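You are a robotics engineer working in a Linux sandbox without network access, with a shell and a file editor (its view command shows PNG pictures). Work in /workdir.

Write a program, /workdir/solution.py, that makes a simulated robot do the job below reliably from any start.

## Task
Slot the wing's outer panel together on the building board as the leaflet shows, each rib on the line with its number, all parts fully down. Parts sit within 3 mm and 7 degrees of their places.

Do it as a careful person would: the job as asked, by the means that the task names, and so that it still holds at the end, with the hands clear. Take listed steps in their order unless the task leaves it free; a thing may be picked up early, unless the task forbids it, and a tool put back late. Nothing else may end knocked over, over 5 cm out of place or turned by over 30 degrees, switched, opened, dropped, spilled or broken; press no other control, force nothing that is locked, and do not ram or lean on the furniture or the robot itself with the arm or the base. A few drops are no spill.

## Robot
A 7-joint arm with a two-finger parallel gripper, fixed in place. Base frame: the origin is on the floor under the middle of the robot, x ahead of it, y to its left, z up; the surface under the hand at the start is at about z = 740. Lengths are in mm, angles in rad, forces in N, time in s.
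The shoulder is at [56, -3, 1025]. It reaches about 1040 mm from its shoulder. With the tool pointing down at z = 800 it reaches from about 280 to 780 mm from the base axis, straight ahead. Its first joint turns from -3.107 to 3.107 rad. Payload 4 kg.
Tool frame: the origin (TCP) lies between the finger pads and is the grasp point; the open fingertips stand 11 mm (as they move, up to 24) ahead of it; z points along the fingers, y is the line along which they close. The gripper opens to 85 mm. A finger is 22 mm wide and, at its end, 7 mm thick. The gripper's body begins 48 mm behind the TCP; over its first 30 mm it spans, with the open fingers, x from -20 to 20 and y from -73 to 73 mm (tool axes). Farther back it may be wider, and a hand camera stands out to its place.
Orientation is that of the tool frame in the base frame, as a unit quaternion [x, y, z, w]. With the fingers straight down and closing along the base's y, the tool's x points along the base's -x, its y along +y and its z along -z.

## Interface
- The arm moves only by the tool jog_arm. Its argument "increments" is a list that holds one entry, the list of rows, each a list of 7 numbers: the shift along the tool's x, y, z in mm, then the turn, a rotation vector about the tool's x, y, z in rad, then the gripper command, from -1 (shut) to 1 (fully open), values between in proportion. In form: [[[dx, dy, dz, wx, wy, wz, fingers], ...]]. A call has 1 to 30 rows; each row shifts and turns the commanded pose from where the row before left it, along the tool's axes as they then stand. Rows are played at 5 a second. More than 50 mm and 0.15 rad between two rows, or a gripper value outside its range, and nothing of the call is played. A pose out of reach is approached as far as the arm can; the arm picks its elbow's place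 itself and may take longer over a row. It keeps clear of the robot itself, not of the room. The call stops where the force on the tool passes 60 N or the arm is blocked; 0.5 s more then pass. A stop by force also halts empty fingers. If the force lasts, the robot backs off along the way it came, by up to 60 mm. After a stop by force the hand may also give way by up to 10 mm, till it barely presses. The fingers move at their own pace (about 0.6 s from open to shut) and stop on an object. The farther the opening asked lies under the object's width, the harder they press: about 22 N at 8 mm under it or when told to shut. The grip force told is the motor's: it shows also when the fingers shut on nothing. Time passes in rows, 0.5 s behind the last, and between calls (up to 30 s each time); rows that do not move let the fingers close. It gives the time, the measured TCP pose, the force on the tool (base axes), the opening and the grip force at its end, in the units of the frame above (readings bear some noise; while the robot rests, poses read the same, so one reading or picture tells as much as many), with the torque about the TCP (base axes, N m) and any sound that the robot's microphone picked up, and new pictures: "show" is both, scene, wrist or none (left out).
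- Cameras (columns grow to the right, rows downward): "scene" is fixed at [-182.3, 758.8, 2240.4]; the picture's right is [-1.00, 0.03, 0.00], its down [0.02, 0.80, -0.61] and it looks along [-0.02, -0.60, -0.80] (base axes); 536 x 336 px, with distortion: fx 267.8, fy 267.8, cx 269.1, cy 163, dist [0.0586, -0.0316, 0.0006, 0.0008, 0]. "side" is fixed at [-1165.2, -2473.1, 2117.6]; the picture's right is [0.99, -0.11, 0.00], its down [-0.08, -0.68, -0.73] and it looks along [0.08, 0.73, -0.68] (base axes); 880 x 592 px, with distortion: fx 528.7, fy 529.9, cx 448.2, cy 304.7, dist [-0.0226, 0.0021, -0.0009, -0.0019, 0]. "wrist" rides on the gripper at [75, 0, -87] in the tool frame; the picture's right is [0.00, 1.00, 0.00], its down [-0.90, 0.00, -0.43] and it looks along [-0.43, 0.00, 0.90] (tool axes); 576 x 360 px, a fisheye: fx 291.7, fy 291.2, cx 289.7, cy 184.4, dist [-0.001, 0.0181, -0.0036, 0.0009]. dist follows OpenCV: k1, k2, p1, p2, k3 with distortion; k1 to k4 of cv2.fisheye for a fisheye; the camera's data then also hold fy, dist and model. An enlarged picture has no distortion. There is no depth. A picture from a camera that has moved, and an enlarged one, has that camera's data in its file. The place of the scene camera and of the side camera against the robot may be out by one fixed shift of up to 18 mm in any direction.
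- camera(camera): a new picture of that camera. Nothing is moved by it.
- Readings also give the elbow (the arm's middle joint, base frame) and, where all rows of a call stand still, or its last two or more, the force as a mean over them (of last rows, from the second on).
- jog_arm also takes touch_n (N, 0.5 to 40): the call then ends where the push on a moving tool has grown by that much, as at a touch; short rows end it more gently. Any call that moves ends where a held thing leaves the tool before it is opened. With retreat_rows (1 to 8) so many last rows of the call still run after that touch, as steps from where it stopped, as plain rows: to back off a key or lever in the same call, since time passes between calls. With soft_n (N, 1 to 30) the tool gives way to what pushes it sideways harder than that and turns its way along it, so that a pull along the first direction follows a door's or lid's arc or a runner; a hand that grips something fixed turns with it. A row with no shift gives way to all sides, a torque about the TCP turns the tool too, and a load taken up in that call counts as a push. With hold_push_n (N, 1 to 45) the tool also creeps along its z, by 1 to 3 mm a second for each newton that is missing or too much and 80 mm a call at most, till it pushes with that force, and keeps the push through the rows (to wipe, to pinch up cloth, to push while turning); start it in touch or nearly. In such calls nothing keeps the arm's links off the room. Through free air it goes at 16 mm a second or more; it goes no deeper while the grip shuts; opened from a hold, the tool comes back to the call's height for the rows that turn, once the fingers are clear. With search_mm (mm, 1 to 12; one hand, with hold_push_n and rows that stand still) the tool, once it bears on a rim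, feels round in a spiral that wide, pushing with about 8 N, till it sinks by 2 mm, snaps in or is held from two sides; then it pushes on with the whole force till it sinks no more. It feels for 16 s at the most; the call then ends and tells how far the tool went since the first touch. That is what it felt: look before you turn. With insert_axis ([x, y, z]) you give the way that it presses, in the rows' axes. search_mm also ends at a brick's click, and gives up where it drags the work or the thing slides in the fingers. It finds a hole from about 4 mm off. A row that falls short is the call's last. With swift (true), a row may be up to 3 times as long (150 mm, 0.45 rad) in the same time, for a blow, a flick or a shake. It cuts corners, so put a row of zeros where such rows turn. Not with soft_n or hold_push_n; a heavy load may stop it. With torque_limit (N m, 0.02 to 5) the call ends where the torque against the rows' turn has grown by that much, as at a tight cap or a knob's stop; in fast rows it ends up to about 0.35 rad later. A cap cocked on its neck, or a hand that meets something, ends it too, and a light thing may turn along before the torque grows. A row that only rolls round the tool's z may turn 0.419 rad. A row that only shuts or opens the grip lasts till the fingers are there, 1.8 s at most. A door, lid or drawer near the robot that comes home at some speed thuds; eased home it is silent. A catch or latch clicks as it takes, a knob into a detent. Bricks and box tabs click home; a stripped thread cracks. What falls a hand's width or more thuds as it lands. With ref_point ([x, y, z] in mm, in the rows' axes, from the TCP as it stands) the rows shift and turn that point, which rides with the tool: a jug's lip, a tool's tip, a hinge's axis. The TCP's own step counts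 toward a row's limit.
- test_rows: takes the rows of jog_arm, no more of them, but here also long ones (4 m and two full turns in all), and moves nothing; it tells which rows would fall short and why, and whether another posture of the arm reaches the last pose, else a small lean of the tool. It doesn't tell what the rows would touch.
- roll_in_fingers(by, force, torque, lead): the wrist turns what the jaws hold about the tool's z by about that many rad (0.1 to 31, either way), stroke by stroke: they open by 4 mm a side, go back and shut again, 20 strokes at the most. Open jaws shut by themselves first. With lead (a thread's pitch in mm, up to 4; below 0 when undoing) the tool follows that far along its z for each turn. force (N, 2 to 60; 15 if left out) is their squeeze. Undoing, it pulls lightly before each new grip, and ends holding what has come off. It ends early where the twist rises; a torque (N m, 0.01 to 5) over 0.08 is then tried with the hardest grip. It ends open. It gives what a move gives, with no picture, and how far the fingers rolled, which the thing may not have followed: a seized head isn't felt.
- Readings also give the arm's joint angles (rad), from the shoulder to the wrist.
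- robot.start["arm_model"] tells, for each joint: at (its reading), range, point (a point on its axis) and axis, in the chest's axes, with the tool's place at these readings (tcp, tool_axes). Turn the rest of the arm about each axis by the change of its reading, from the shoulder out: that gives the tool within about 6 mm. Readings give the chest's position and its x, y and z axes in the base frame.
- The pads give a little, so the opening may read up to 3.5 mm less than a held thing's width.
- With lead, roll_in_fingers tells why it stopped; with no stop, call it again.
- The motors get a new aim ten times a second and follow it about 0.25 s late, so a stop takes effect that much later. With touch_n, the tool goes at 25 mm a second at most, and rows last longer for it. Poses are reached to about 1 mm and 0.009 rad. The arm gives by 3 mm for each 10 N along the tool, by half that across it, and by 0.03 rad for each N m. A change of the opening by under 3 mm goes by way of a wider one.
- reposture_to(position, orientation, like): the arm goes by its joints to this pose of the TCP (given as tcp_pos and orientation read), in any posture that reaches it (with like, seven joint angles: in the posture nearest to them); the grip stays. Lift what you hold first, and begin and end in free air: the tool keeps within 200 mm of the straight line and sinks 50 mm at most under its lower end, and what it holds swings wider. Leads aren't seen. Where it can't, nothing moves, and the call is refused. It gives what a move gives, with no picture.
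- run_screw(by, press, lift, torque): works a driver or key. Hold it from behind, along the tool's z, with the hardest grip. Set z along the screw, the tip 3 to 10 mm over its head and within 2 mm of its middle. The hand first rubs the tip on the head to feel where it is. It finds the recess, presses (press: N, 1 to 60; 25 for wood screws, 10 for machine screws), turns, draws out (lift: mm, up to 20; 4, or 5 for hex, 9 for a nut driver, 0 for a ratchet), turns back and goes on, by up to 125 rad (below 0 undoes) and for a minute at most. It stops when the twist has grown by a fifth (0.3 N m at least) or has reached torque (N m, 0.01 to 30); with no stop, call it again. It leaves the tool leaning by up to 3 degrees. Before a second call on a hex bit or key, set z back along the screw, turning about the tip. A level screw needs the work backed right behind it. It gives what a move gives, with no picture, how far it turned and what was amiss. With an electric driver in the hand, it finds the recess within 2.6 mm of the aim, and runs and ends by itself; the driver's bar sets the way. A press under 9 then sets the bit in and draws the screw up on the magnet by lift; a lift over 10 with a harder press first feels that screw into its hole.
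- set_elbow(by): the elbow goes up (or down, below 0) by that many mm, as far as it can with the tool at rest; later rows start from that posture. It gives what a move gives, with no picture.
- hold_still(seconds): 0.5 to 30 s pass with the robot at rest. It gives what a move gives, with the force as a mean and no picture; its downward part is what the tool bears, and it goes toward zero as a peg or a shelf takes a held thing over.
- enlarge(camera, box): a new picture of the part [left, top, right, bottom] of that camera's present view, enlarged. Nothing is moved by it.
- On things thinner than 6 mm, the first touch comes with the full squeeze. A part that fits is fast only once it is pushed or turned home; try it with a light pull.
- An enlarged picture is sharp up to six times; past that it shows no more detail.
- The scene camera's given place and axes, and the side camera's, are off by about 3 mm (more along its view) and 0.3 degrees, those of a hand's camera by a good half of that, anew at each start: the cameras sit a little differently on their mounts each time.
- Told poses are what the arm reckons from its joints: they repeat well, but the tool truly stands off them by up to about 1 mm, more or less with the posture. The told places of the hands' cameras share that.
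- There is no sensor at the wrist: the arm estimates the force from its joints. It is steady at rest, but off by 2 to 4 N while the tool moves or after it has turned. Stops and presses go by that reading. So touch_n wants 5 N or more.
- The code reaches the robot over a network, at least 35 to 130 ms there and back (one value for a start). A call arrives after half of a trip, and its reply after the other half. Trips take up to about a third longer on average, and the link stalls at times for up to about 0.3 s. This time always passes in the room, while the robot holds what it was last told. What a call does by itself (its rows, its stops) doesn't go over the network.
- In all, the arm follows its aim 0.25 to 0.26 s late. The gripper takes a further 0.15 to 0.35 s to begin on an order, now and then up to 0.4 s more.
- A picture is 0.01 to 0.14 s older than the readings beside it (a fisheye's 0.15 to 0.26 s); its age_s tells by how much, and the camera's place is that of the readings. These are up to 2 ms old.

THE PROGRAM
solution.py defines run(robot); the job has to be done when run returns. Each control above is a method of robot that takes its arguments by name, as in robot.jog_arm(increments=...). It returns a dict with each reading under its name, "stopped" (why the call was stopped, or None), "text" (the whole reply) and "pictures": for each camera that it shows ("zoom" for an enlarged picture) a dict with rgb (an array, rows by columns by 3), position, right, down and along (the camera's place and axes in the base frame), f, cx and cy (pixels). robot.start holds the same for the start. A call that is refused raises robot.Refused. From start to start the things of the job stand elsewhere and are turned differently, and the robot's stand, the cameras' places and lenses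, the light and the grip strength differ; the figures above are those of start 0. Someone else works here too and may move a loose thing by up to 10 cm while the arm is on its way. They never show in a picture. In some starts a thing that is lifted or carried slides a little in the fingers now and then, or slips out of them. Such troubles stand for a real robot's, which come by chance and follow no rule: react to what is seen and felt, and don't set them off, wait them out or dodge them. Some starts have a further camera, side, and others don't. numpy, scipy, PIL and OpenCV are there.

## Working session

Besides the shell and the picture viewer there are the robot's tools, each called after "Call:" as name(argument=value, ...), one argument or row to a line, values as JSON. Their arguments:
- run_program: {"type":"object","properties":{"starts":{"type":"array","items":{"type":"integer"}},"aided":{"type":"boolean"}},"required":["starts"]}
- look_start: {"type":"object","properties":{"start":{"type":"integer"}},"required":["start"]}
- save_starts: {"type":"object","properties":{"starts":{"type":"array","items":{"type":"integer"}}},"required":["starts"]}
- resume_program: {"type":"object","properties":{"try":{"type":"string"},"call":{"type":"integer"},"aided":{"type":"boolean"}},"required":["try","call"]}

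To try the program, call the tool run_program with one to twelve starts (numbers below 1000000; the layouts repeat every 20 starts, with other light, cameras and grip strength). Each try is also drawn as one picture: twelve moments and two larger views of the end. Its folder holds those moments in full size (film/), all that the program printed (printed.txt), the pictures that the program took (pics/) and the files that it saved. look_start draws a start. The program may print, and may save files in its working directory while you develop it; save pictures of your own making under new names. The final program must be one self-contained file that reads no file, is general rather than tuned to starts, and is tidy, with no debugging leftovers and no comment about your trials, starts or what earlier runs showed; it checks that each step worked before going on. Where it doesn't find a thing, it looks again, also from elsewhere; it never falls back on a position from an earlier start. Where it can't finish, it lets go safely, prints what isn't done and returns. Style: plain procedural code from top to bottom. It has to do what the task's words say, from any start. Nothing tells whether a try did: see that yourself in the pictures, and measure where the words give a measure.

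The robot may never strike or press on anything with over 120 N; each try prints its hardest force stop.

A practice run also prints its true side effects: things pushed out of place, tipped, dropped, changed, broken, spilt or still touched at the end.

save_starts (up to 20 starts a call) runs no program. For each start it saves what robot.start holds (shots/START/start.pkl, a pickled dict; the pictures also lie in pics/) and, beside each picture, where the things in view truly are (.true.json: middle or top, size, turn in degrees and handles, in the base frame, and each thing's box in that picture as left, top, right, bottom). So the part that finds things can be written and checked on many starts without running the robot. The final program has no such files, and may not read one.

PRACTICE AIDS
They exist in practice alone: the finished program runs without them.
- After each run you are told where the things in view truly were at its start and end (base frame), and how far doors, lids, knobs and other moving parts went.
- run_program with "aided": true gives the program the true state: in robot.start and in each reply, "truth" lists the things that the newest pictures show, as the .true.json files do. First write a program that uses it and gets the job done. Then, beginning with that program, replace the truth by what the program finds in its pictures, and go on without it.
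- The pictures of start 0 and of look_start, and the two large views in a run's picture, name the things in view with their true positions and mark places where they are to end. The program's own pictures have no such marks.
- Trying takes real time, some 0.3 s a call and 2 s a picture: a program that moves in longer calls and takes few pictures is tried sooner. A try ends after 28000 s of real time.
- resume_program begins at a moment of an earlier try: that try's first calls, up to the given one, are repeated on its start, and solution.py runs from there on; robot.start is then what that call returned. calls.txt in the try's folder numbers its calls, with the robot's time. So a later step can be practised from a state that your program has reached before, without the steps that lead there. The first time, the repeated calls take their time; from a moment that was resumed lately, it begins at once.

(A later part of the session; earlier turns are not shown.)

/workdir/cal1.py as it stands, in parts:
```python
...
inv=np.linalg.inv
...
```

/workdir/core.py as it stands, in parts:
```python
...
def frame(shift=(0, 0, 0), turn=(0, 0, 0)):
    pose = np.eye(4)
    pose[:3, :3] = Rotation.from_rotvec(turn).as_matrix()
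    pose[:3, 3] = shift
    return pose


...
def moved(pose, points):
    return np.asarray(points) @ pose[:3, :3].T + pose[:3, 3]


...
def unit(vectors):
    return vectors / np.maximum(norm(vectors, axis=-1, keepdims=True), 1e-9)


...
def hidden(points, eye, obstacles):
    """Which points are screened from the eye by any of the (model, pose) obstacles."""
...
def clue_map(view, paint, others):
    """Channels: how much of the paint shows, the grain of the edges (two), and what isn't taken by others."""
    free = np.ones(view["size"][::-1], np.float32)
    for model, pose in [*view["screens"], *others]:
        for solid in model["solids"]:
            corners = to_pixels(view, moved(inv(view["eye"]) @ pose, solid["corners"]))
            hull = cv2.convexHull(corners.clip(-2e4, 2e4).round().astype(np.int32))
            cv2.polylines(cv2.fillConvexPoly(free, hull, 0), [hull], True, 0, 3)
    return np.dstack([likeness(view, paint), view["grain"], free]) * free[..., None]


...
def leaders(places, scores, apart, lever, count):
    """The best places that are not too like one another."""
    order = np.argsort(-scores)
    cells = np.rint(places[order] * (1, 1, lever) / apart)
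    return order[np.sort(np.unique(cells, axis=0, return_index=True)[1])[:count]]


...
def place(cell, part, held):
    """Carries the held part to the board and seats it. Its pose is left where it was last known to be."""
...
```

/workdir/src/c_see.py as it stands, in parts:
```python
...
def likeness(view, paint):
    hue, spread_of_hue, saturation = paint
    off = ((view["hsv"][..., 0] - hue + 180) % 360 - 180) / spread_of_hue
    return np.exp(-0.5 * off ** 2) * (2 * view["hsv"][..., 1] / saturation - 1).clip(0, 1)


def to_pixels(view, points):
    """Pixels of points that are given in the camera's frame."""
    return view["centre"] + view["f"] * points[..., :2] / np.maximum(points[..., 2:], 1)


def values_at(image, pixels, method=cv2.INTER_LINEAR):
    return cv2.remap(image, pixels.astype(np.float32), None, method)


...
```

```bash
cd /workdir && cat src/g_job.py src/z_dev.py; ls; cat show.py summ.py
```

```text
# ---------------------------------------------------------------- fitting the parts

NUDGES = ((1, 0, 0), (0, 1, 0), (-1, 0, 0), (0, -1, 0), (1.8, 0.6, 0), (-1.8, -0.6, 0))
DOWN = 1.3  # a part counts as seated when the arm tells that it is less high than this


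def home_of(cell, part):
    return cell["board"]["pose"] @ part["home"]


def in_place(cell, part):
    corners = part["model"]["corners"]
    return norm(moved(part["pose"], corners) - moved(home_of(cell, part), corners), axis=1).max() < 2.8


def choose_grasp(cell, part):
    """The tool's pose on the part, leaning as little as the reach to both its places allows."""
    width, x, z = part["grip"]
    places = (part["pose"], home_of(cell, part))
    options = []
    for yaw, pitch in itertools.product((0, np.pi), np.arange(-0.3, 0.31, 0.02)):
        grasp = upright((x, 0, z), yaw, pitch) @ frame((0, 0, -finger_reach(width)))
        strain = sum(abs(overreach(raised(place @ grasp, 30))) for place in places)
        winding = max(abs(to_polar(place @ grasp)[3]) for place in places)
        options.append((strain + 150 * abs(pitch) + 20 * winding, grasp))
    return min(options, key=lambda option: option[0])[1]


def holding(cell):
    return abs(cell["reading"]["finger_gap"] - cell["load"]) < 1.5


def let_go(cell):
    move(cell, gap=cell["load"] + 6, rest=3)
    move(cell, cell["aim"] @ frame((0, 0, -35)), pace=15)
    cell["load"] = 0


def pick(cell, part):
    """Takes hold of a part and lifts it. Gives its pose in the tool's frame, or None."""
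    width, x, z = part["grip"]
    target = part["pose"] @ choose_grasp(cell, part)
    move(cell, target @ frame((0, 0, -35)), gap=width + 6)
    for _ in range(2):
        if move(cell, target, pace=5, touch_n=12):
            break
    cell["load"] = width
    if norm((cell["tool"] - target)[:3, 3]) < 2.5:
        move(cell, gap=max(0, width - 10), rest=3)
    note("grasp", tw(inv(target) @ cell["tool"]), cell["reading"]["finger_gap"], cell["reading"]["grip_force"])
    if not holding(cell):
        let_go(cell)
        return None
    pinch = frame((x, 0, z))
    offset = twist(inv(part["pose"] @ pinch) @ target @ inv(cell["tool"]) @ part["pose"] @ pinch)
    move(cell, raised(cell["aim"], 30), pace=10)
    note("lifted", cell["reading"]["finger_gap"])
    return inv(target) @ part["pose"] @ pinch @ frame(offset[:3] * (1, 0, 1), offset[3:] * (0, 1, 0)) @ inv(pinch)


def height_over(cell, target):
    return cell["tool"][2, 3] - target[2, 3]


def lower(cell, aim):
    """Steps down towards the aim till the arm lags behind, which means that it bears on something."""
    while True:
        level = max(height_over(cell, aim) - 4.5, -3.5)
        free = move(cell, raised(aim, level), pace=5)
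        if not free or height_over(cell, aim) - level > 2.2 or level == -3.5:
            note(" down", level, tw(inv(aim) @ cell["tool"]), cell["reading"]["contact_force"])
            return height_over(cell, aim)


def seat(cell, target):
    """Lowers the held part, and feels about for the way in where it meets something. Gives its height."""
    height = lower(cell, target)
    for nudge in np.array(NUDGES):
        if height > DOWN and holding(cell):
            move(cell, raised(target, height + 2), raised(target @ frame(nudge), height + 2))
            height = lower(cell, target @ frame(nudge))
        if height > DOWN and holding(cell):
            move(cell, raised(target @ frame(-1.5 * nudge), height - 2), pace=1.2)
            height = lower(cell, target)
    move(cell, raised(target, height - 0.5))
    return height


def over_home(cell, part, held, board_pose):
    """The tool's pose that puts the held part home, tipped a little if the arm can't reach it otherwise."""
    width, x, z = part["grip"]
    home = raised(board_pose @ part["home"], max(0, -z - part["home"][2, 3]))  # the fingertips may touch first
    target = home @ inv(held)
    return lean_to_reach(raised(target, part["entry"]), moved(home, (x, -width / 2, 0))) @ target


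def sight_in(cell, part, held, aside):
    """Holds the part over the plain plan beside its place, and sees how it and the board lie."""
    board, (_, x, z) = cell["board"], part["grip"]
    go_high(cell, raised(over_home(cell, part, held, board["pose"]) @ frame(aside), 44 - part["home"][2, 3]))
    note("carried", cell["reading"]["finger_gap"])
    if not holding(cell):
        return held, None
    sight = min(105, part["model"]["size"][0] / 2 + 25)
    view = view_of(cell, photograph(cell, moved(cell["tool"], [(-10, -35, 25), (-10, 35, 25), (sight, 0, 25)])))
    pose, agreement = fit(part, view["tool"] @ held, view, [], IN_THE_HAND, (x, 0, z))
    note("held", part["name"], tw(inv(view["tool"] @ held) @ pose), agreement)
    around = [*shapes(cell, [board, part]), (part["model"], pose)]
    site, agreement = fit(board, board["pose"], view, around, CALIBRATED, moved(part["home"], (x, 0, 0)))
    note("site", tw(inv(board["pose"] @ part["home"]) @ site @ part["home"]), agreement)
    return inv(view["tool"]) @ pose, site


def place(cell, part, held):
    """Carries the held part to the board and seats it. Its pose is left where it was last known to be."""
    part["rack"] = None
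    for aside in ((-14, 12, 0), (-20, -12, 0), (-8, 8, 0)):
        seen, site = sight_in(cell, part, held, aside)
        if not holding(cell):
            break
        target = over_home(cell, part, seen, site)
        move(cell, raised(target, height_over(cell, target)), raised(target, part["entry"]), pace=15)
        height = seat(cell, target)
        note("seated", part["name"], height)
        part["pose"] = home_of(cell, part) if height <= DOWN else cell["tool"] @ seen
        if height <= DOWN or not holding(cell):
            break
        move(cell, raised(cell["aim"], 30), pace=10) if aside[0] != -8 else None
    if not holding(cell):
        trouble(cell, part, "lost")
    let_go(cell)


def install(cell, part):
    """Fits one part, going back to it for as long as it isn't seen to be in its place."""
    for _ in range(6):
        tidy_posture(cell)
        if not find(cell, part):
            return False
        if in_place(cell, part):
            part["pose"], part["rack"] = home_of(cell, part), "board"
            return True
        held = pick(cell, part)
        if held is not None:
            place(cell, part, held)
    return False


def run(robot):
    cell = {"robot": robot, "gap": 85, "load": 0, "lens error": np.eye(4), "parts": kit(),
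            "board": {"model": building_board(), "paint": RED, "rack": "board", "pose": None}}
    take_reading(cell, robot.start)
    reset_aim(cell)
    tidy_posture(cell)
    if take_stock(cell):
        for part in cell["parts"]:
            if not install(cell, part):
                note("FAILED", part["name"])
    go_high(cell, raised(cell["aim"], 60))
    left = [part["name"] for part in cell["parts"] if part["rack"] != "board"]
    print("Not fitted: " + ", ".join(left) if left else "All parts are in place.")


# ---- development hooks
import pickle,time,traceback
np.set_printoptions(suppress=True,precision=1,linewidth=200)
_LOG=open('notes.txt','w');_PICS=[];_FITS=[];_CELL={};_MOVES=[];_READ=[];_LIMIT=210
def tw(T): return twist(T)*[1,1,1,1e3,1e3,1e3]
def note(*a):
    print(f'[{len(_PICS)-1}]',*[round(float(x),2) if isinstance(x,(float,np.floating)) else x for x in a],file=_LOG,flush=True)
def _state(cell): return {p.get('name','board'):(p['pose'],p['rack']) for p in [cell['board'],*cell['parts']]}
_view_of=view_of
def view_of(cell,picture):
    v=_view_of(cell,picture);v['n']=len(_PICS);_CELL['c']=cell
    _PICS.append(dict(pic={**picture,'rgb':cv2.imencode('.png',picture['rgb'])[1]},eye=v['eye'],white=cell['white'],gap=cell['reading']['finger_gap'],tool=v['tool'],time=cell['reading']['time'],
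        poses={k:p[0] for k,p in _state(cell).items()},state=_state(cell),lens=cell['lens error']))
    return v
_fit=fit
def fit(thing,pose,view,*a,**k):
    r=_fit(thing,pose,view,*a,**k)
    for v in view if isinstance(view,list) else [view]: _FITS.append((v['n'],thing.get('name','board' if thing is _CELL['c']['board'] else None),pose,r[0],r[1]))
    return r
_take=take_reading
def take_reading(cell,r):
    _take(cell,r);_READ.append((r['time'],cell['tool'],r['joint angles'],r['finger_gap'],r['contact_force'],r['text'].split('chest axes')[-1].partition('\n')[2][:300]))
    if r['time']>_LIMIT: raise TimeoutError('dev limit')
    if r.get('stopped') or 'sound' in r.get('text','') : note('EVENT',r['time'],(r.get('stopped') or '')[:60],r['tcp_pos'],r['finger_gap'],r['contact_force'],{k:v for k,v in r.items() if 'sound' in k or 'hear' in k})
_track=track_aim
def track_aim(cell):
    _MOVES.append((cell['reading']['time'],cell['aim'],cell['tool']));_track(cell)
def trouble(cell,part,why):
    note('TROUBLE',part['name'],why,cell['reading']['time'],cell['reading']['tcp_pos'],twist(part['pose'])[:3])
    if why=='lost': return
    p=cell['tool'][:3,3].copy();p[2]=760
    overview(cell,p)
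    r=cell['robot'].camera(camera='scene')
    note('TRUTH',[(t['name'],t['centre'],t['yaw'],t['tilt']) for t in r.get('truth',[])])
_run=run
def run(robot):
    t=time.process_time()
    try:_run(robot)
    except Exception: note(traceback.format_exc());print('CRASH')
    note('cpu',time.process_time()-t)
    pickle.dump((_PICS,_FITS),open('log.pkl','wb'));pickle.dump(_MOVES,open('moves.pkl','wb'));pickle.dump(_READ,open('read.pkl','wb'))
ba.py
ba2.py
build.sh
cal0.pkl
cal1.py
core.py
dev.py
dv.py
found.pkl
lib0.py
m1.py
m2.pkl
m2.py
m3.py
m4.py
m5.py
m6.py
m7.py
mont.py
pics
rd.py
runs
shots
show.py
solution.py
src
src_010
start0
summ.py
t1.py
t2.py
t3.py
v1.py
v2.py
v3.py
v4.py
v5.py
v6.py
v7.py
v8.py
from dv import *
import sys
K={p['name']:p for p in kit()};K['board']={'model':building_board(),'paint':RED}
def load(run):
    P,F=pickle.load(open(f'runs/{run}/log.pkl','rb'));return P,F
def getview(e):
    p={**e['pic'],'rgb':cv2.imdecode(e['pic']['rgb'],1)}
    v=make_view(p,e['eye'],e['white'],[(hand_shape(e['gap']),e['tool'])]);v['rgb']=p['rgb'];v['tool']=e['tool'];return v
if __name__=='__main__':
    # show.py cols scale overlay run:n,n,n run:n ...
    c=int(sys.argv[1]);sc=float(sys.argv[2]);ov=int(sys.argv[3]);ims=[];lab=[]
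    import glob
    for a in sys.argv[4:]:
        run,ns=a.split(':');P,F=load(run)
        for n in [m for x in ns.split(',') for m in (range(int(x.split('-')[0]),int(x.split('-')[-1])+1))]:
            if n>=len(P): continue
            v=getview(P[n]);im=up(v['rgb'],sc,.85)
            for m,name,p0,p1,q in F:
                if m==n and name and ov: draw(im,v,K[name]['model'],p1,sc=sc,col=(0,255,0) if name!='board' else (255,0,255))
            ims.append(im);lab.append(f'{run[9:]}:{n}')
    mont(ims,c,labels=lab)
import re,sys,glob
for d in sorted(glob.glob(f'runs/{sys.argv[1]}_*'),key=lambda x:int(x.split('start')[1])):
    L=open(d+'/notes.txt').read().splitlines();o=[];n=0
    for l in L:
        if ' down ' in l: n+=1
        m=re.match(r'\[(\d+)\] seated (.*) (\S+)',l)
        if m:
            if n>2 or not -1.5<float(m[3])<1.3: o.append(f'[{m[1]}]{m[2]}:{float(m[3]):.1f}/{n}')
            n=0
        m=re.match(r'\[(\d+)\] (TROUBLE|FAILED) (\D*\d{0,2} \D*)',l)
        if m: o.append(f'[{m[1]}]{m[2][0]}!{m[3].strip()}')
        m=re.match(r'\[(\d+)\] EVENT \S+ (.{0,45})',l)
        if m: o.append(f'[{m[1]}]E!{m[2][16:]}')
        if 'Traceback' in l:o.append('CRASH')
    print(d[5:],'; '.join(o[:int(sys.argv[2]) if len(sys.argv)>2 else 14]))
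```

```bash
cd /workdir && python3 summ.py 011 20; cat m6.py; python3 m6.py 011 | tail -60; ls runs | tail -20
```

```text
011_start9 [26]E!: the held thing left the too; [26]T!trailing edge lost; [27]T!trailing edge not there; [28]F!trailing edge; [35]E!: the held thing left the too; [35]T!rib 3 lost; [37]rib 3:2.0/13; [38]rib 3:2.2/13; [39]rib 3:1.3/10; [45]rib 5:15.7/13; [46]rib 5:16.1/13; [47]rib 5:13.6/13; [49]rib 5:13.8/13; [50]rib 5:14.9/13; [51]rib 5:7.8/13; [52]T!rib 5 lost; [54]rib 5:6.3/13; [55]rib 5:6.5/13; [56]rib 5:6.8/13; [74]brace:7.1/13
011_start11 [42]rib 5:0.2/11; [45]rib 6:0.3/3; [57]rib 10:0.3/6; [63]servo tray:0.1/5
011_start13 
011_start14 [62]servo tray:0.3/4
011_start15 [42]rib 5:1.5/13; [43]rib 5:1.8/13; [44]rib 5:1.7/13; [47]rib 6:3.4/13; [48]rib 6:2.9/13; [49]rib 6:2.9/13; [58]rib 9:2.2/13; [59]rib 9:1.6/13; [60]rib 9:2.3/13
011_start16 [63]servo tray:0.4/5
011_start17 [47]rib 7:1.3/4
011_start18 [16]main spar:-1.0/3; [72]thin spar cap:77.4/13; [73]thin spar cap:110.5/13; [74]thin spar cap:132.3/13; [75]T!thin spar cap not there; [76]F!thin spar cap
011_start19 [25]trailing edge:59.9/13; [26]trailing edge:23.9/13; [27]trailing edge:2.9/13; [27]E!: the held thing left the too; [29]trailing edge:-2.1/1; [35]rib 2:2.7/13; [36]rib 2:3.7/13; [37]rib 2:12.5/13; [39]rib 2:18.6/13; [40]rib 2:18.4/13; [41]rib 2:16.7/13; [43]rib 2:14.2/13; [44]rib 2:14.1/13; [45]rib 2:14.1/13; [47]rib 2:15.6/13; [48]rib 2:13.6/13; [49]rib 2:14.4/13; [51]rib 2:10.5/13; [52]rib 2:11.9/13; [53]rib 2:7.4/13
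011_start21 
011_start27 [29]rib 1:-0.1/11; [35]rib 3:-0.5/3; [41]rib 5:-0.2/4; [44]rib 6:0.0/6; [53]rib 9:-0.2/3; [56]rib 10:0.2/11; [59]brace:0.3/4; [62]servo tray:0.2/5
011_start28 [58]brace:0.7/3
import re,glob,sys,numpy as np
S={}
for d in sorted(glob.glob(f'runs/{sys.argv[1]}_*')):
    if d.endswith(('011_start19','011_start9')): continue
    downs=[]
    for l in open(d+'/notes.txt'):
        m=re.match(r'\[(\d+)\] held (.*?) \[(.*)\]',l)
        if m: held=[float(x) for x in m[3].split()];downs=[]
        m=re.match(r'\[(\d+)\]  down \S+ \[(.*?)\]',l)
        if m: downs.append([float(x) for x in m[2].split()])
        m=re.match(r'\[(\d+)\] seated (.*) (\S+)',l)
        if m:
            S.setdefault(m[2][:3] if 'rib' in m[2] else m[2],[]).append([held[0],held[2],downs[0][0],downs[0][1],float(m[3]),len(downs)>1])
            if len(downs)>1 and float(m[3])<1.3: print(d[9:],m[2],'held',held[0],held[2],'at',downs[0][:2],'yaw',downs[0][5],[-x[2] for x in downs])
np.set_printoptions(precision=2,suppress=True)
for k,v in S.items(): print(k.ljust(14),np.mean(v,0),np.std(v,0)[:5])
start11 rib 5 held -0.1 0.5 at [1.5, -0.1] yaw 2.1 [9.0, 9.2, 7.9, 8.2, 8.0, 7.9, 7.8, 8.0, 7.8, 9.5, 0.2]
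start11 rib 6 held -0.4 0.1 at [0.7, -0.0] yaw 5.6 [8.3, 8.4, 0.3]
start11 rib 10 held -0.1 0.3 at [0.7, 0.4] yaw 0.3 [8.0, 8.7, 7.5, 8.0, 7.5, 0.3]
start11 servo tray held -0.5 -0.1 at [0.7, 0.8] yaw -0.3 [3.7, 3.5, 3.5, 3.6, 0.1]
start14 rib 1 held 0.4 0.2 at [0.9, -0.0] yaw -0.8 [11.9, -0.3]
start14 servo tray held 0.6 -0.0 at [0.1, -1.0] yaw -1.2 [4.0, 3.7, 3.8, 0.3]
start16 servo tray held 0.3 0.1 at [0.6, 0.7] yaw 0.6 [3.5, 3.5, 3.6, 3.7, 0.4]
start17 rib 7 held -0.3 -1.2 at [0.6, 0.1] yaw 2.5 [1.6, 1.6, 1.6, 1.3]
start17 brace held 0.5 0.1 at [-0.1, 0.9] yaw 6.4 [10.0, 0.4]
start18 main spar held 1.5 -0.3 at [-0.1, 0.5] yaw -1.6 [13.5, 14.0, -1.0]
start18 rib 1 held 0.9 0.6 at [0.5, 0.0] yaw 0.6 [8.6, 0.6]
start21 rib 1 held 0.8 0.6 at [0.8, 0.8] yaw 2.4 [7.8, -0.0]
start27 rib 1 held -0.8 -0.2 at [0.0, -0.3] yaw -2.6 [3.4, 3.6, 3.6, 3.6, 3.6, 3.5, 3.5, 3.5, 3.4, 3.3, -0.1]
start27 rib 3 held -0.7 -0.1 at [0.3, -0.0] yaw -0.9 [7.4, 9.1, -0.4]
start27 rib 5 held -0.6 -0.1 at [1.7, 0.2] yaw -0.6 [7.6, 8.4, 7.0, -0.3]
start27 rib 6 held -0.9 0.3 at [0.3, -0.3] yaw -1.0 [8.4, 8.9, 7.5, 8.1, 8.0, 0.0]
start27 rib 9 held -0.9 -0.3 at [0.5, 0.2] yaw -1.7 [7.6, 8.8, -0.2]
start27 rib 10 held -0.7 0.1 at [1.0, 0.1] yaw 0.8 [8.6, 9.0, 9.1, 8.7, 8.6, 8.2, 8.5, 8.6, 8.5, 9.3, 0.2]
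start27 brace held -0.2 0.3 at [-0.7, -0.6] yaw 2.3 [10.0, 10.1, 10.1, 0.3]
start27 servo tray held 0.6 0.0 at [0.0, 0.6] yaw 3.4 [8.6, 3.4, 3.3, 3.8, 0.3]
start28 rib 2 held 1.1 0.2 at [1.8, 0.5] yaw 0.8 [7.6, -0.4]
start28 brace held -0.3 0.1 at [0.4, 0.9] yaw 2.7 [1.7, 1.6, 0.6]
main spar      [0.34 0.05 0.05 0.22 0.01 0.1 ] [0.65 0.39 0.22 0.3  0.48]
rear spar      [ 0.59 -0.02  0.14  0.28 -0.24  0.  ] [0.64 0.47 0.36 0.39 0.51]
leading edge   [ 0.    0.02  0.07  0.29 -0.18  0.  ] [0.   0.17 0.21 0.35 0.19]
trailing edge  [ 0.   -0.01 -0.13  0.11 -0.18  0.  ] [0.   0.2  0.36 0.38 0.66]
rib            [ 0.16  0.02  0.49 -0.07  0.17  0.22] [0.56 0.35 0.37 0.31 0.75]
brace          [0.   0.14 0.19 0.25 0.46 0.3 ] [0.42 0.08 0.5  0.58 0.33]
servo tray     [0.09 0.1  0.1  0.26 0.27 0.4 ] [0.54 0.23 0.43 0.52 0.12]
servo          [0.11 0.15 0.18 0.27 0.12 0.  ] [0.72 0.28 0.36 0.6  0.33]
top spar       [ 0.    0.22  0.25  0.36 -0.05  0.  ] [0.   0.07 0.29 0.15 0.22]
thin spar cap  [  0.     0.44  -3.51 -33.77  26.81   0.25] [ 0.    0.17  9.75 63.42 47.5 ]
010_start4
010_start5
010_start6
010_start7
010_start8
010_start9
011_start11
011_start13
011_start14
011_start15
011_start16
011_start17
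011_start18
011_start19
011_start21
011_start27
011_start28
011_start9
012_start11
012_start19
```

```bash
cd /workdir && cp -r src src_012 && cat > src/d_search.py <<'EOF'


def thinned(samples, count):
    return samples[np.random.default_rng(0).permutation(len(samples))[:count]]


def top_marks(model, pose, count):
    """What a model shows from above, about its middle: points on it, points just off it, and weighted edges."""
    skin, edges, up, itself = model["skin"], model["edges"], pose[2, :3], [(model, np.eye(4))]
    skin = thinned(skin[skin[:, 1] @ up > 0.5], 3 * count)
    on = skin[~hidden(skin[:, 0] + 0.5 * skin[:, 1], 1e4 * up, itself), 0][:count]
    edges = edges[((edges[:, 2:] @ up).max(1) > 0.5) & ((edges[:, 2:] @ up).min(1) < 0.5)]
    edges = edges[~hidden(edges[:, 0] + 0.5 * (edges[:, 2] + edges[:, 3]), 1e4 * up, itself)]
    lengthwise = abs(edges[:, 1, 0]) > 0.5
    kinds = [thinned(edges[lengthwise], count), thinned(edges[~lengthwise], count // 2)]
    weights = np.concatenate([np.full(len(kind), share / len(kind)) for kind, share in zip(kinds, (0.6, 0.4))])
    edges = np.concatenate(kinds)
    off = edges[:, 0] + 3 * unit(np.cross(up, np.cross(edges[:, 2] + edges[:, 3], up)))
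    off = thinned(off[~hidden(off - 30 * up, 1e4 * up, itself)], count // 2)
    return {"points": np.concatenate([on, off, edges[:, 0], edges[:, 0] + edges[:, 1]]) - model["middle"],
            "cuts": np.cumsum([len(on), len(off), len(edges)]), "weights": weights}


def clue_map(view, paint, others):
    """Channels: how much of the paint shows, the grain of the edges (two), and what isn't taken by others."""
    free = np.ones(view["size"][::-1], np.float32)
    for model, pose in [*view["screens"], *others]:
        for solid in model["solids"]:
            corners = to_pixels(view, moved(inv(view["eye"]) @ pose, solid["corners"]))
            hull = cv2.convexHull(corners.clip(-2e4, 2e4).round().astype(np.int32))
            cv2.polylines(cv2.fillConvexPoly(free, hull, 0), [hull], True, 0, 3)
    return np.dstack([likeness(view, paint), view["grain"], free]) * free[..., None]


def painted_spots(view, clues, height):
    """Where a paint shows within the arm's range, taken to be at this height."""
    rows, columns = np.nonzero(clues[..., 0] > 0.5)
    rays = np.c_[(np.c_[columns, rows] - view["centre"]) / view["f"], np.ones(len(rows))] @ view["eye"][:3, :3].T
    spots = view["eye"][:3, 3] + rays * (height - view["eye"][2, 3]) / rays[:, 2:]
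    return spots[norm(spots[:, :2], axis=1) < 950]


def place_of(model, pose):
    """A pose as the search handles it: the x, y and z of the model's middle, then yaw, pitch and roll."""
    return np.r_[moved(pose, model["middle"]), Rotation.from_matrix(pose[:3, :3]).as_euler("ZYX")]


def pose_at(model, place):
    return frame(place[:3], Rotation.from_euler("ZYX", place[3:]).as_rotvec()) @ frame(-model["middle"])


def ratings(marks, places, views, maps):
    """How well the marks suit the views at each of the places."""
    on, off, edges = marks["cuts"]
    result = []
    for batch in np.array_split(places, len(places) // 4000 + 1):
        turns = Rotation.from_euler("ZYX", batch[:, 3:]).as_matrix()
        world = (marks["points"] @ turns.swapaxes(1, 2) + batch[:, None, :3]).astype(np.float32)
        paint, grain, seen = 0, 0, 0
        for view, clues in zip(views, maps):
            pixels = to_pixels(view, moved(inv(view["eye"]).astype(np.float32), world))
            found = values_at(clues, pixels[:, :edges])
            ax, ay = np.moveaxis(pixels[:, edges:] - pixels[:, off:edges], -1, 0)
            across = (ay * ay - ax * ax) * found[:, off:, 1] - 2 * ax * ay * found[:, off:, 2]
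            paint, grain, seen = paint + found[..., 0], grain + across / (ax * ax + ay * ay + 1e-9), seen + found[..., 3]
        paint, grain, seen = paint / seen.clip(1), grain / seen[:, off:].clip(1), seen.clip(0, 1)
        colour = paint[:, :on].mean(1) - 0.4 * paint[:, on:off].mean(1)
        shown = seen.mean(1).clip(0.75)
        result.append(colour.clip(0) / shown * (0.3 + grain @ marks["weights"] / shown))
    return np.concatenate(result)


def leaders(places, scores, apart, count):
    """The best places that are not too like one another."""
    order = np.argsort(-scores)
    return order[np.sort(np.unique(np.rint(places[order] / apart), axis=0, return_index=True)[1])[:count]]


def search(thing, pose, views, others=(), shift=None, turn=np.pi, loose=False):
    """Slides and turns a thing to where the views show it best. Gives the pose and its rating.

    With a shift it stays about that near to the pose; without, it is tried wherever its paint shows.
    Only a loose thing may also rise and tilt.
    """
    model, random = thing["model"], np.random.default_rng(0)
    best, marks = place_of(model, pose), top_marks(model, pose, 24)
    length, girth = norm(model["size"]), norm(model["size"][1:])
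    scale, free = np.array([1, 1, 1, 3 / length, 3 / length, 2 / girth]), np.array([1, 1, loose, 1, loose, loose])
    clues = [clue_map(view, thing["paint"], others) for view in views]
    count = 40000 if shift is None else 12000 if loose else 3000
    places = best + random.uniform(-1, 1, (count, 6)) * free * (shift or 0, shift or 0, 20, turn, 25 / length, 0.5)
    steps = (3, 3, 2, 2, 1, 1, 0.5, 0.3) if shift is None or loose else (1, 0.5, 0.3, 0.2)
    if shift is None:
        spots = np.concatenate([painted_spots(view, clue, best[2]) for view, clue in zip(views, clues)])
        if len(spots) == 0:
            return pose, 0.0
        on = Rotation.from_euler("ZYX", places[:, 3:]).apply(random.choice(marks["points"][:marks["cuts"][0]], count))
        places[:, :2] = (random.choice(spots, count) - on)[:, :2]
    finer = top_marks(model, pose, 80)
    for step in steps:
        maps = [cv2.GaussianBlur(clue, (0, 0), 0.1 + 0.5 * step * view["f"] / (view["eye"][2, 3] - pose[2, 3]))
                for view, clue in zip(views, clues)]
        scores = ratings(marks, places, views, maps)
        places, marks = places[leaders(places, scores, 4 * step * scale, 40 if step > 0.5 else 12)], finer
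        best, slides = places[0], np.arange(-(shift or 90), shift or 90, step)
        jumps = random.standard_t(1.5, (40, *places.shape)).clip(-15, 15) * free * scale * step / (2 + loose)
        ways = [(np.cos(yaw), np.sin(yaw), 0, 0, 0, 0) for yaw in (best[3], best[3] + np.pi / 2)]
        places = np.concatenate([places, *(places + jumps), *(best + np.outer(slides, way) for way in ways)])
    return pose_at(model, best), float(scores.max())
EOF
cat dv.py | head -60; ls runs/011_start9 runs/011_start9/pics | head -30; grep -n "site" runs/011_start1[134678]/notes.txt runs/011_start2*/notes.txt | awk '{print $NF}' | sort -n | awk '{a[NR]=$1} END{print a[1],a[2],a[3],a[4],a[5],a[10],a[20],a[int(NR/2)],a[NR]}'; cat t3.py | head -40
```

```text
from dev import *
from core import *
import core,time
np.set_printoptions(suppress=True,precision=2,linewidth=180)
def tool_of(r): return frame(r['tcp_pos'],Rotation.from_quat(r['orientation']).as_rotvec())
def tw(T): return twist(T)*[1,1,1,1e3,1e3,1e3]
def draw(img,view,model,pose,obst=(),col=(0,255,0),sc=1):
    for kind in('edges','ink'):
        if kind not in model: continue
        s=in_sight(model[kind],pose,view,[(model,pose),*obst]);T=inv(view['eye'])@pose
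        a=to_pixels(view,moved(T,s[:,0]-.5*s[:,1]));b=to_pixels(view,moved(T,s[:,0]+.5*s[:,1]))
        for p,q in zip(a,b): cv2.line(img,tuple(np.rint(((p+.5)*sc-.5)*16).astype(int).tolist()),tuple(np.rint(((q+.5)*sc-.5)*16).astype(int).tolist()),col,1,cv2.LINE_AA,4)
    return img
def up(rgb,sc,g=.75): return np.ascontiguousarray(cv2.resize(bright(rgb,g),None,fx=sc,fy=sc,interpolation=cv2.INTER_CUBIC))
runs/011_start9:
calls.txt
film
film.png
log.pkl
moves.pkl
notes.txt
pics
printed.txt
solution.py

runs/011_start9/pics:
000_scene.json
000_scene.png
000_side.json
000_side.png
000_wrist.json
000_wrist.png
002_zoom.json
002_zoom.png
005_zoom.json
005_zoom.png
008_zoom.json
008_zoom.png
010_zoom.json
010_zoom.png
014_zoom.json
014_zoom.png
017_zoom.json
017_zoom.png
0.0 0.69 0.7 0.73 0.74 0.75 0.78 0.84 1.0
from cal1 import *
L=pickle.load(open('runs/006_start0/log.pkl','rb'))
H,B=pickle.load(open('cal0.pkl','rb'))
s=.43;c=np.sqrt(1-s*s)
M=np.array([[0,-c,-s,75],[1,0,0,0],[0,-s,c,-87.1],[0,0,0,1]])
def cor(i):
    p=dict(L[i][1]);T=M@H;p['position']=T[:3,3];p['right'],p['down'],p['along']=T[:3,:3].T;return p
ims=[rect(cor(i),[11,0,0],[0,1,0],[0,0,1],(-70,70) if i<2 else (-35,35),(-25,30),.1,5,.45) for i in range(4)]
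mont([ims[0],ims[1],np.hstack(ims[2:])],1)
```

```bash
cd /workdir && grep -n "TROUBLE\|TRUTH\|check\|EVENT" runs/011_start9/notes.txt | cut -c1-220 | head -40; grep -l "not there" runs/*/notes.txt
```

```text
16:[17] check main spar [ 0.1  0.1 -0.2 -5.6  0.2 -0.5] 0.45 0.77 0.78 116.0
27:[21] check rear spar [  0.5  -0.4  -0.4 -44.3  -0.9   0.1] 0.51 0.75 0.74 175.4
36:[24] check leading edge [ -0.3  -0.5  -0.  -30.9   4.7   2.3] 0.79 0.93 0.92 208.9
42:[26] EVENT 256.4 stopped in row 3: the held thing left the tool; the commande [243.1, 490.3, 848.5] 12.2 [-1.6, -3.2, -1.1] {}
44:[26] TROUBLE trailing edge lost 256.4 [243.1, 490.3, 848.5] [229.8 476.  752.1]
45:[27] check trailing edge [-1.1  7.4  1.1  1.4 -1.2 -2.6] 0.57 0.2 0.35 264.9
46:[27] TROUBLE trailing edge not there 264.9 [163.6, 410.4, 873.9] [229.8 476.  752.1]
47:[28] TRUTH [('main spar', [308.0, 554.0, 764.0], -45.0, 0), ('thin spar cap', [176.0, 423.0, 754.0], -45.0, 0), ('leading edge', [277.0, 525.0, 761.0], -43.0, 0), ('rear spar', [352.0, 597.0, 761.0], -45.0, 0), ('trai
58:[31] check rib 1 [ 0.  -0.4 -0.2 -1.8 -5.3 -0.7] 0.74 0.85 0.86 304.0
67:[34] check rib 2 [ 0.2 -0.1 -0.   0.5 -1.9  2. ] 0.64 0.86 0.86 354.4
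71:[35] EVENT 368.4 stopped in row 3: the held thing left the tool; the commande [643.6, 292.5, 834.8] 0.0 [0.1, 1.9, 0.3] {}
73:[35] TROUBLE rib 3 lost 368.4 [643.6, 292.5, 834.8] [625.9 271.4 746. ]
74:[36] check rib 3 [ 0.3 -0.5 -0.1 -0.3 -2.1  1.2] 0.77 0.9 0.9 372.4
125:[40] check rib 3 [ 0.7 -0.4  0.4 -7.9 -0.3 -1.3] 0.66 0.9 0.9 482.9
134:[43] check rib 4 [ -0.1  -0.9  -0.5 -10.9  -8.6   3.7] 0.65 0.92 0.94 509.9
189:[48] check rib 5 [ 0.1  2.4 -3.5 -3.3 18.5 -7.7] 0.5 0.53 0.5 627.3
243:[52] check rib 5 [ 3.6  1.9 -2.2 10.1  4.6 -3.9] 0.54 0.57 0.66 739.2
247:[52] TROUBLE rib 5 lost 748.3 [311.0, 566.7, 831.0] [294.9 571.3 760.7]
248:[53] check rib 5 [ -0.7  -1.6  -1.8 -20.8 -19.3  26.5] 0.58 0.59 0.69 752.5
302:[57] check rib 5 [ 1.   0.3 -4.8  1.6 15.7 -4.3] 0.57 0.81 0.74 867.4
311:[60] check rib 6 [-0.1 -0.8 -0.3  6.2 -5.5  6.1] 0.63 0.82 0.83 895.0
320:[63] check rib 7 [ 0.5  0.1 -0.2 16.1  0.   0.5] 0.65 0.87 0.87 922.7
329:[66] check rib 8 [ 0.5 -0.1 -0.2 -2.2 -2.   0.9] 0.64 0.88 0.87 948.0
338:[69] check rib 9 [ 0.6 -0.  -0.1 -1.4 -0.4  0.2] 0.63 0.87 0.88 975.0
347:[72] check rib 10 [ 0.8 -0.8 -0.1 -0.  -2.   0.5] 0.64 0.91 0.91 1000.9
402:[77] check brace [ 0.7 -0.  -0.5 15.1 -1.2  7.6] 0.86 0.99 0.98 1121.8
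456:[81] check brace [-0.5  0.   1.3 -7.4  4.7  4.1] 0.85 0.98 0.94 1234.5
510:[85] check brace [-0.   0.4  0.3 -2.4  1.2  0.3] 0.86 0.98 0.98 1348.3
564:[89] check brace [ 0.3  0.6  0.1 -3.2 -0.8 -1.1] 0.86 0.88 0.88 1462.3
618:[93] check brace [ 0.2 -0.4  0.1 -5.1  1.2  3.5] 0.84 0.94 0.94 1576.0
682:[99] check servo tray [ 0.6  0.4  0.2  1.7 -4.5  2.3] 1.1 0.98 0.97 1722.2
691:[102] check servo [  0.3   0.5   0.3 -22.8  -7.1   6. ] 0.62 0.59 0.59 1755.2
693:[103] EVENT 1767.0 stopped in row 7: the force on the tool changed by as much a [249.6, 495.8, 784.7] 12.2 [-0.4, -1.1, -0.2] {}
694:[103] EVENT 1768.3 stopped in row 3: the force on the tool changed by as much a [249.7, 496.3, 784.6] 12.2 [0.2, -1.1, 3.4] {}
697:[104] EVENT 1780.7 stopped in row 7: the force on the tool changed by as much a [249.1, 495.6, 784.0] 12.2 [1.1, 0.0, 1.4] {}
698:[104] EVENT 1782.2 stopped in row 3: the force on the tool changed by as much a [249.6, 495.4, 778.8] 12.2 [-0.2, -1.2, 0.7] {}
717:[111] check thin spar cap [-0.2  0.3 -0.  -9.7  0.7  3. ] 0.73 0.84 0.87 1861.7
runs/011_start18/notes.txt
runs/011_start9/notes.txt
```

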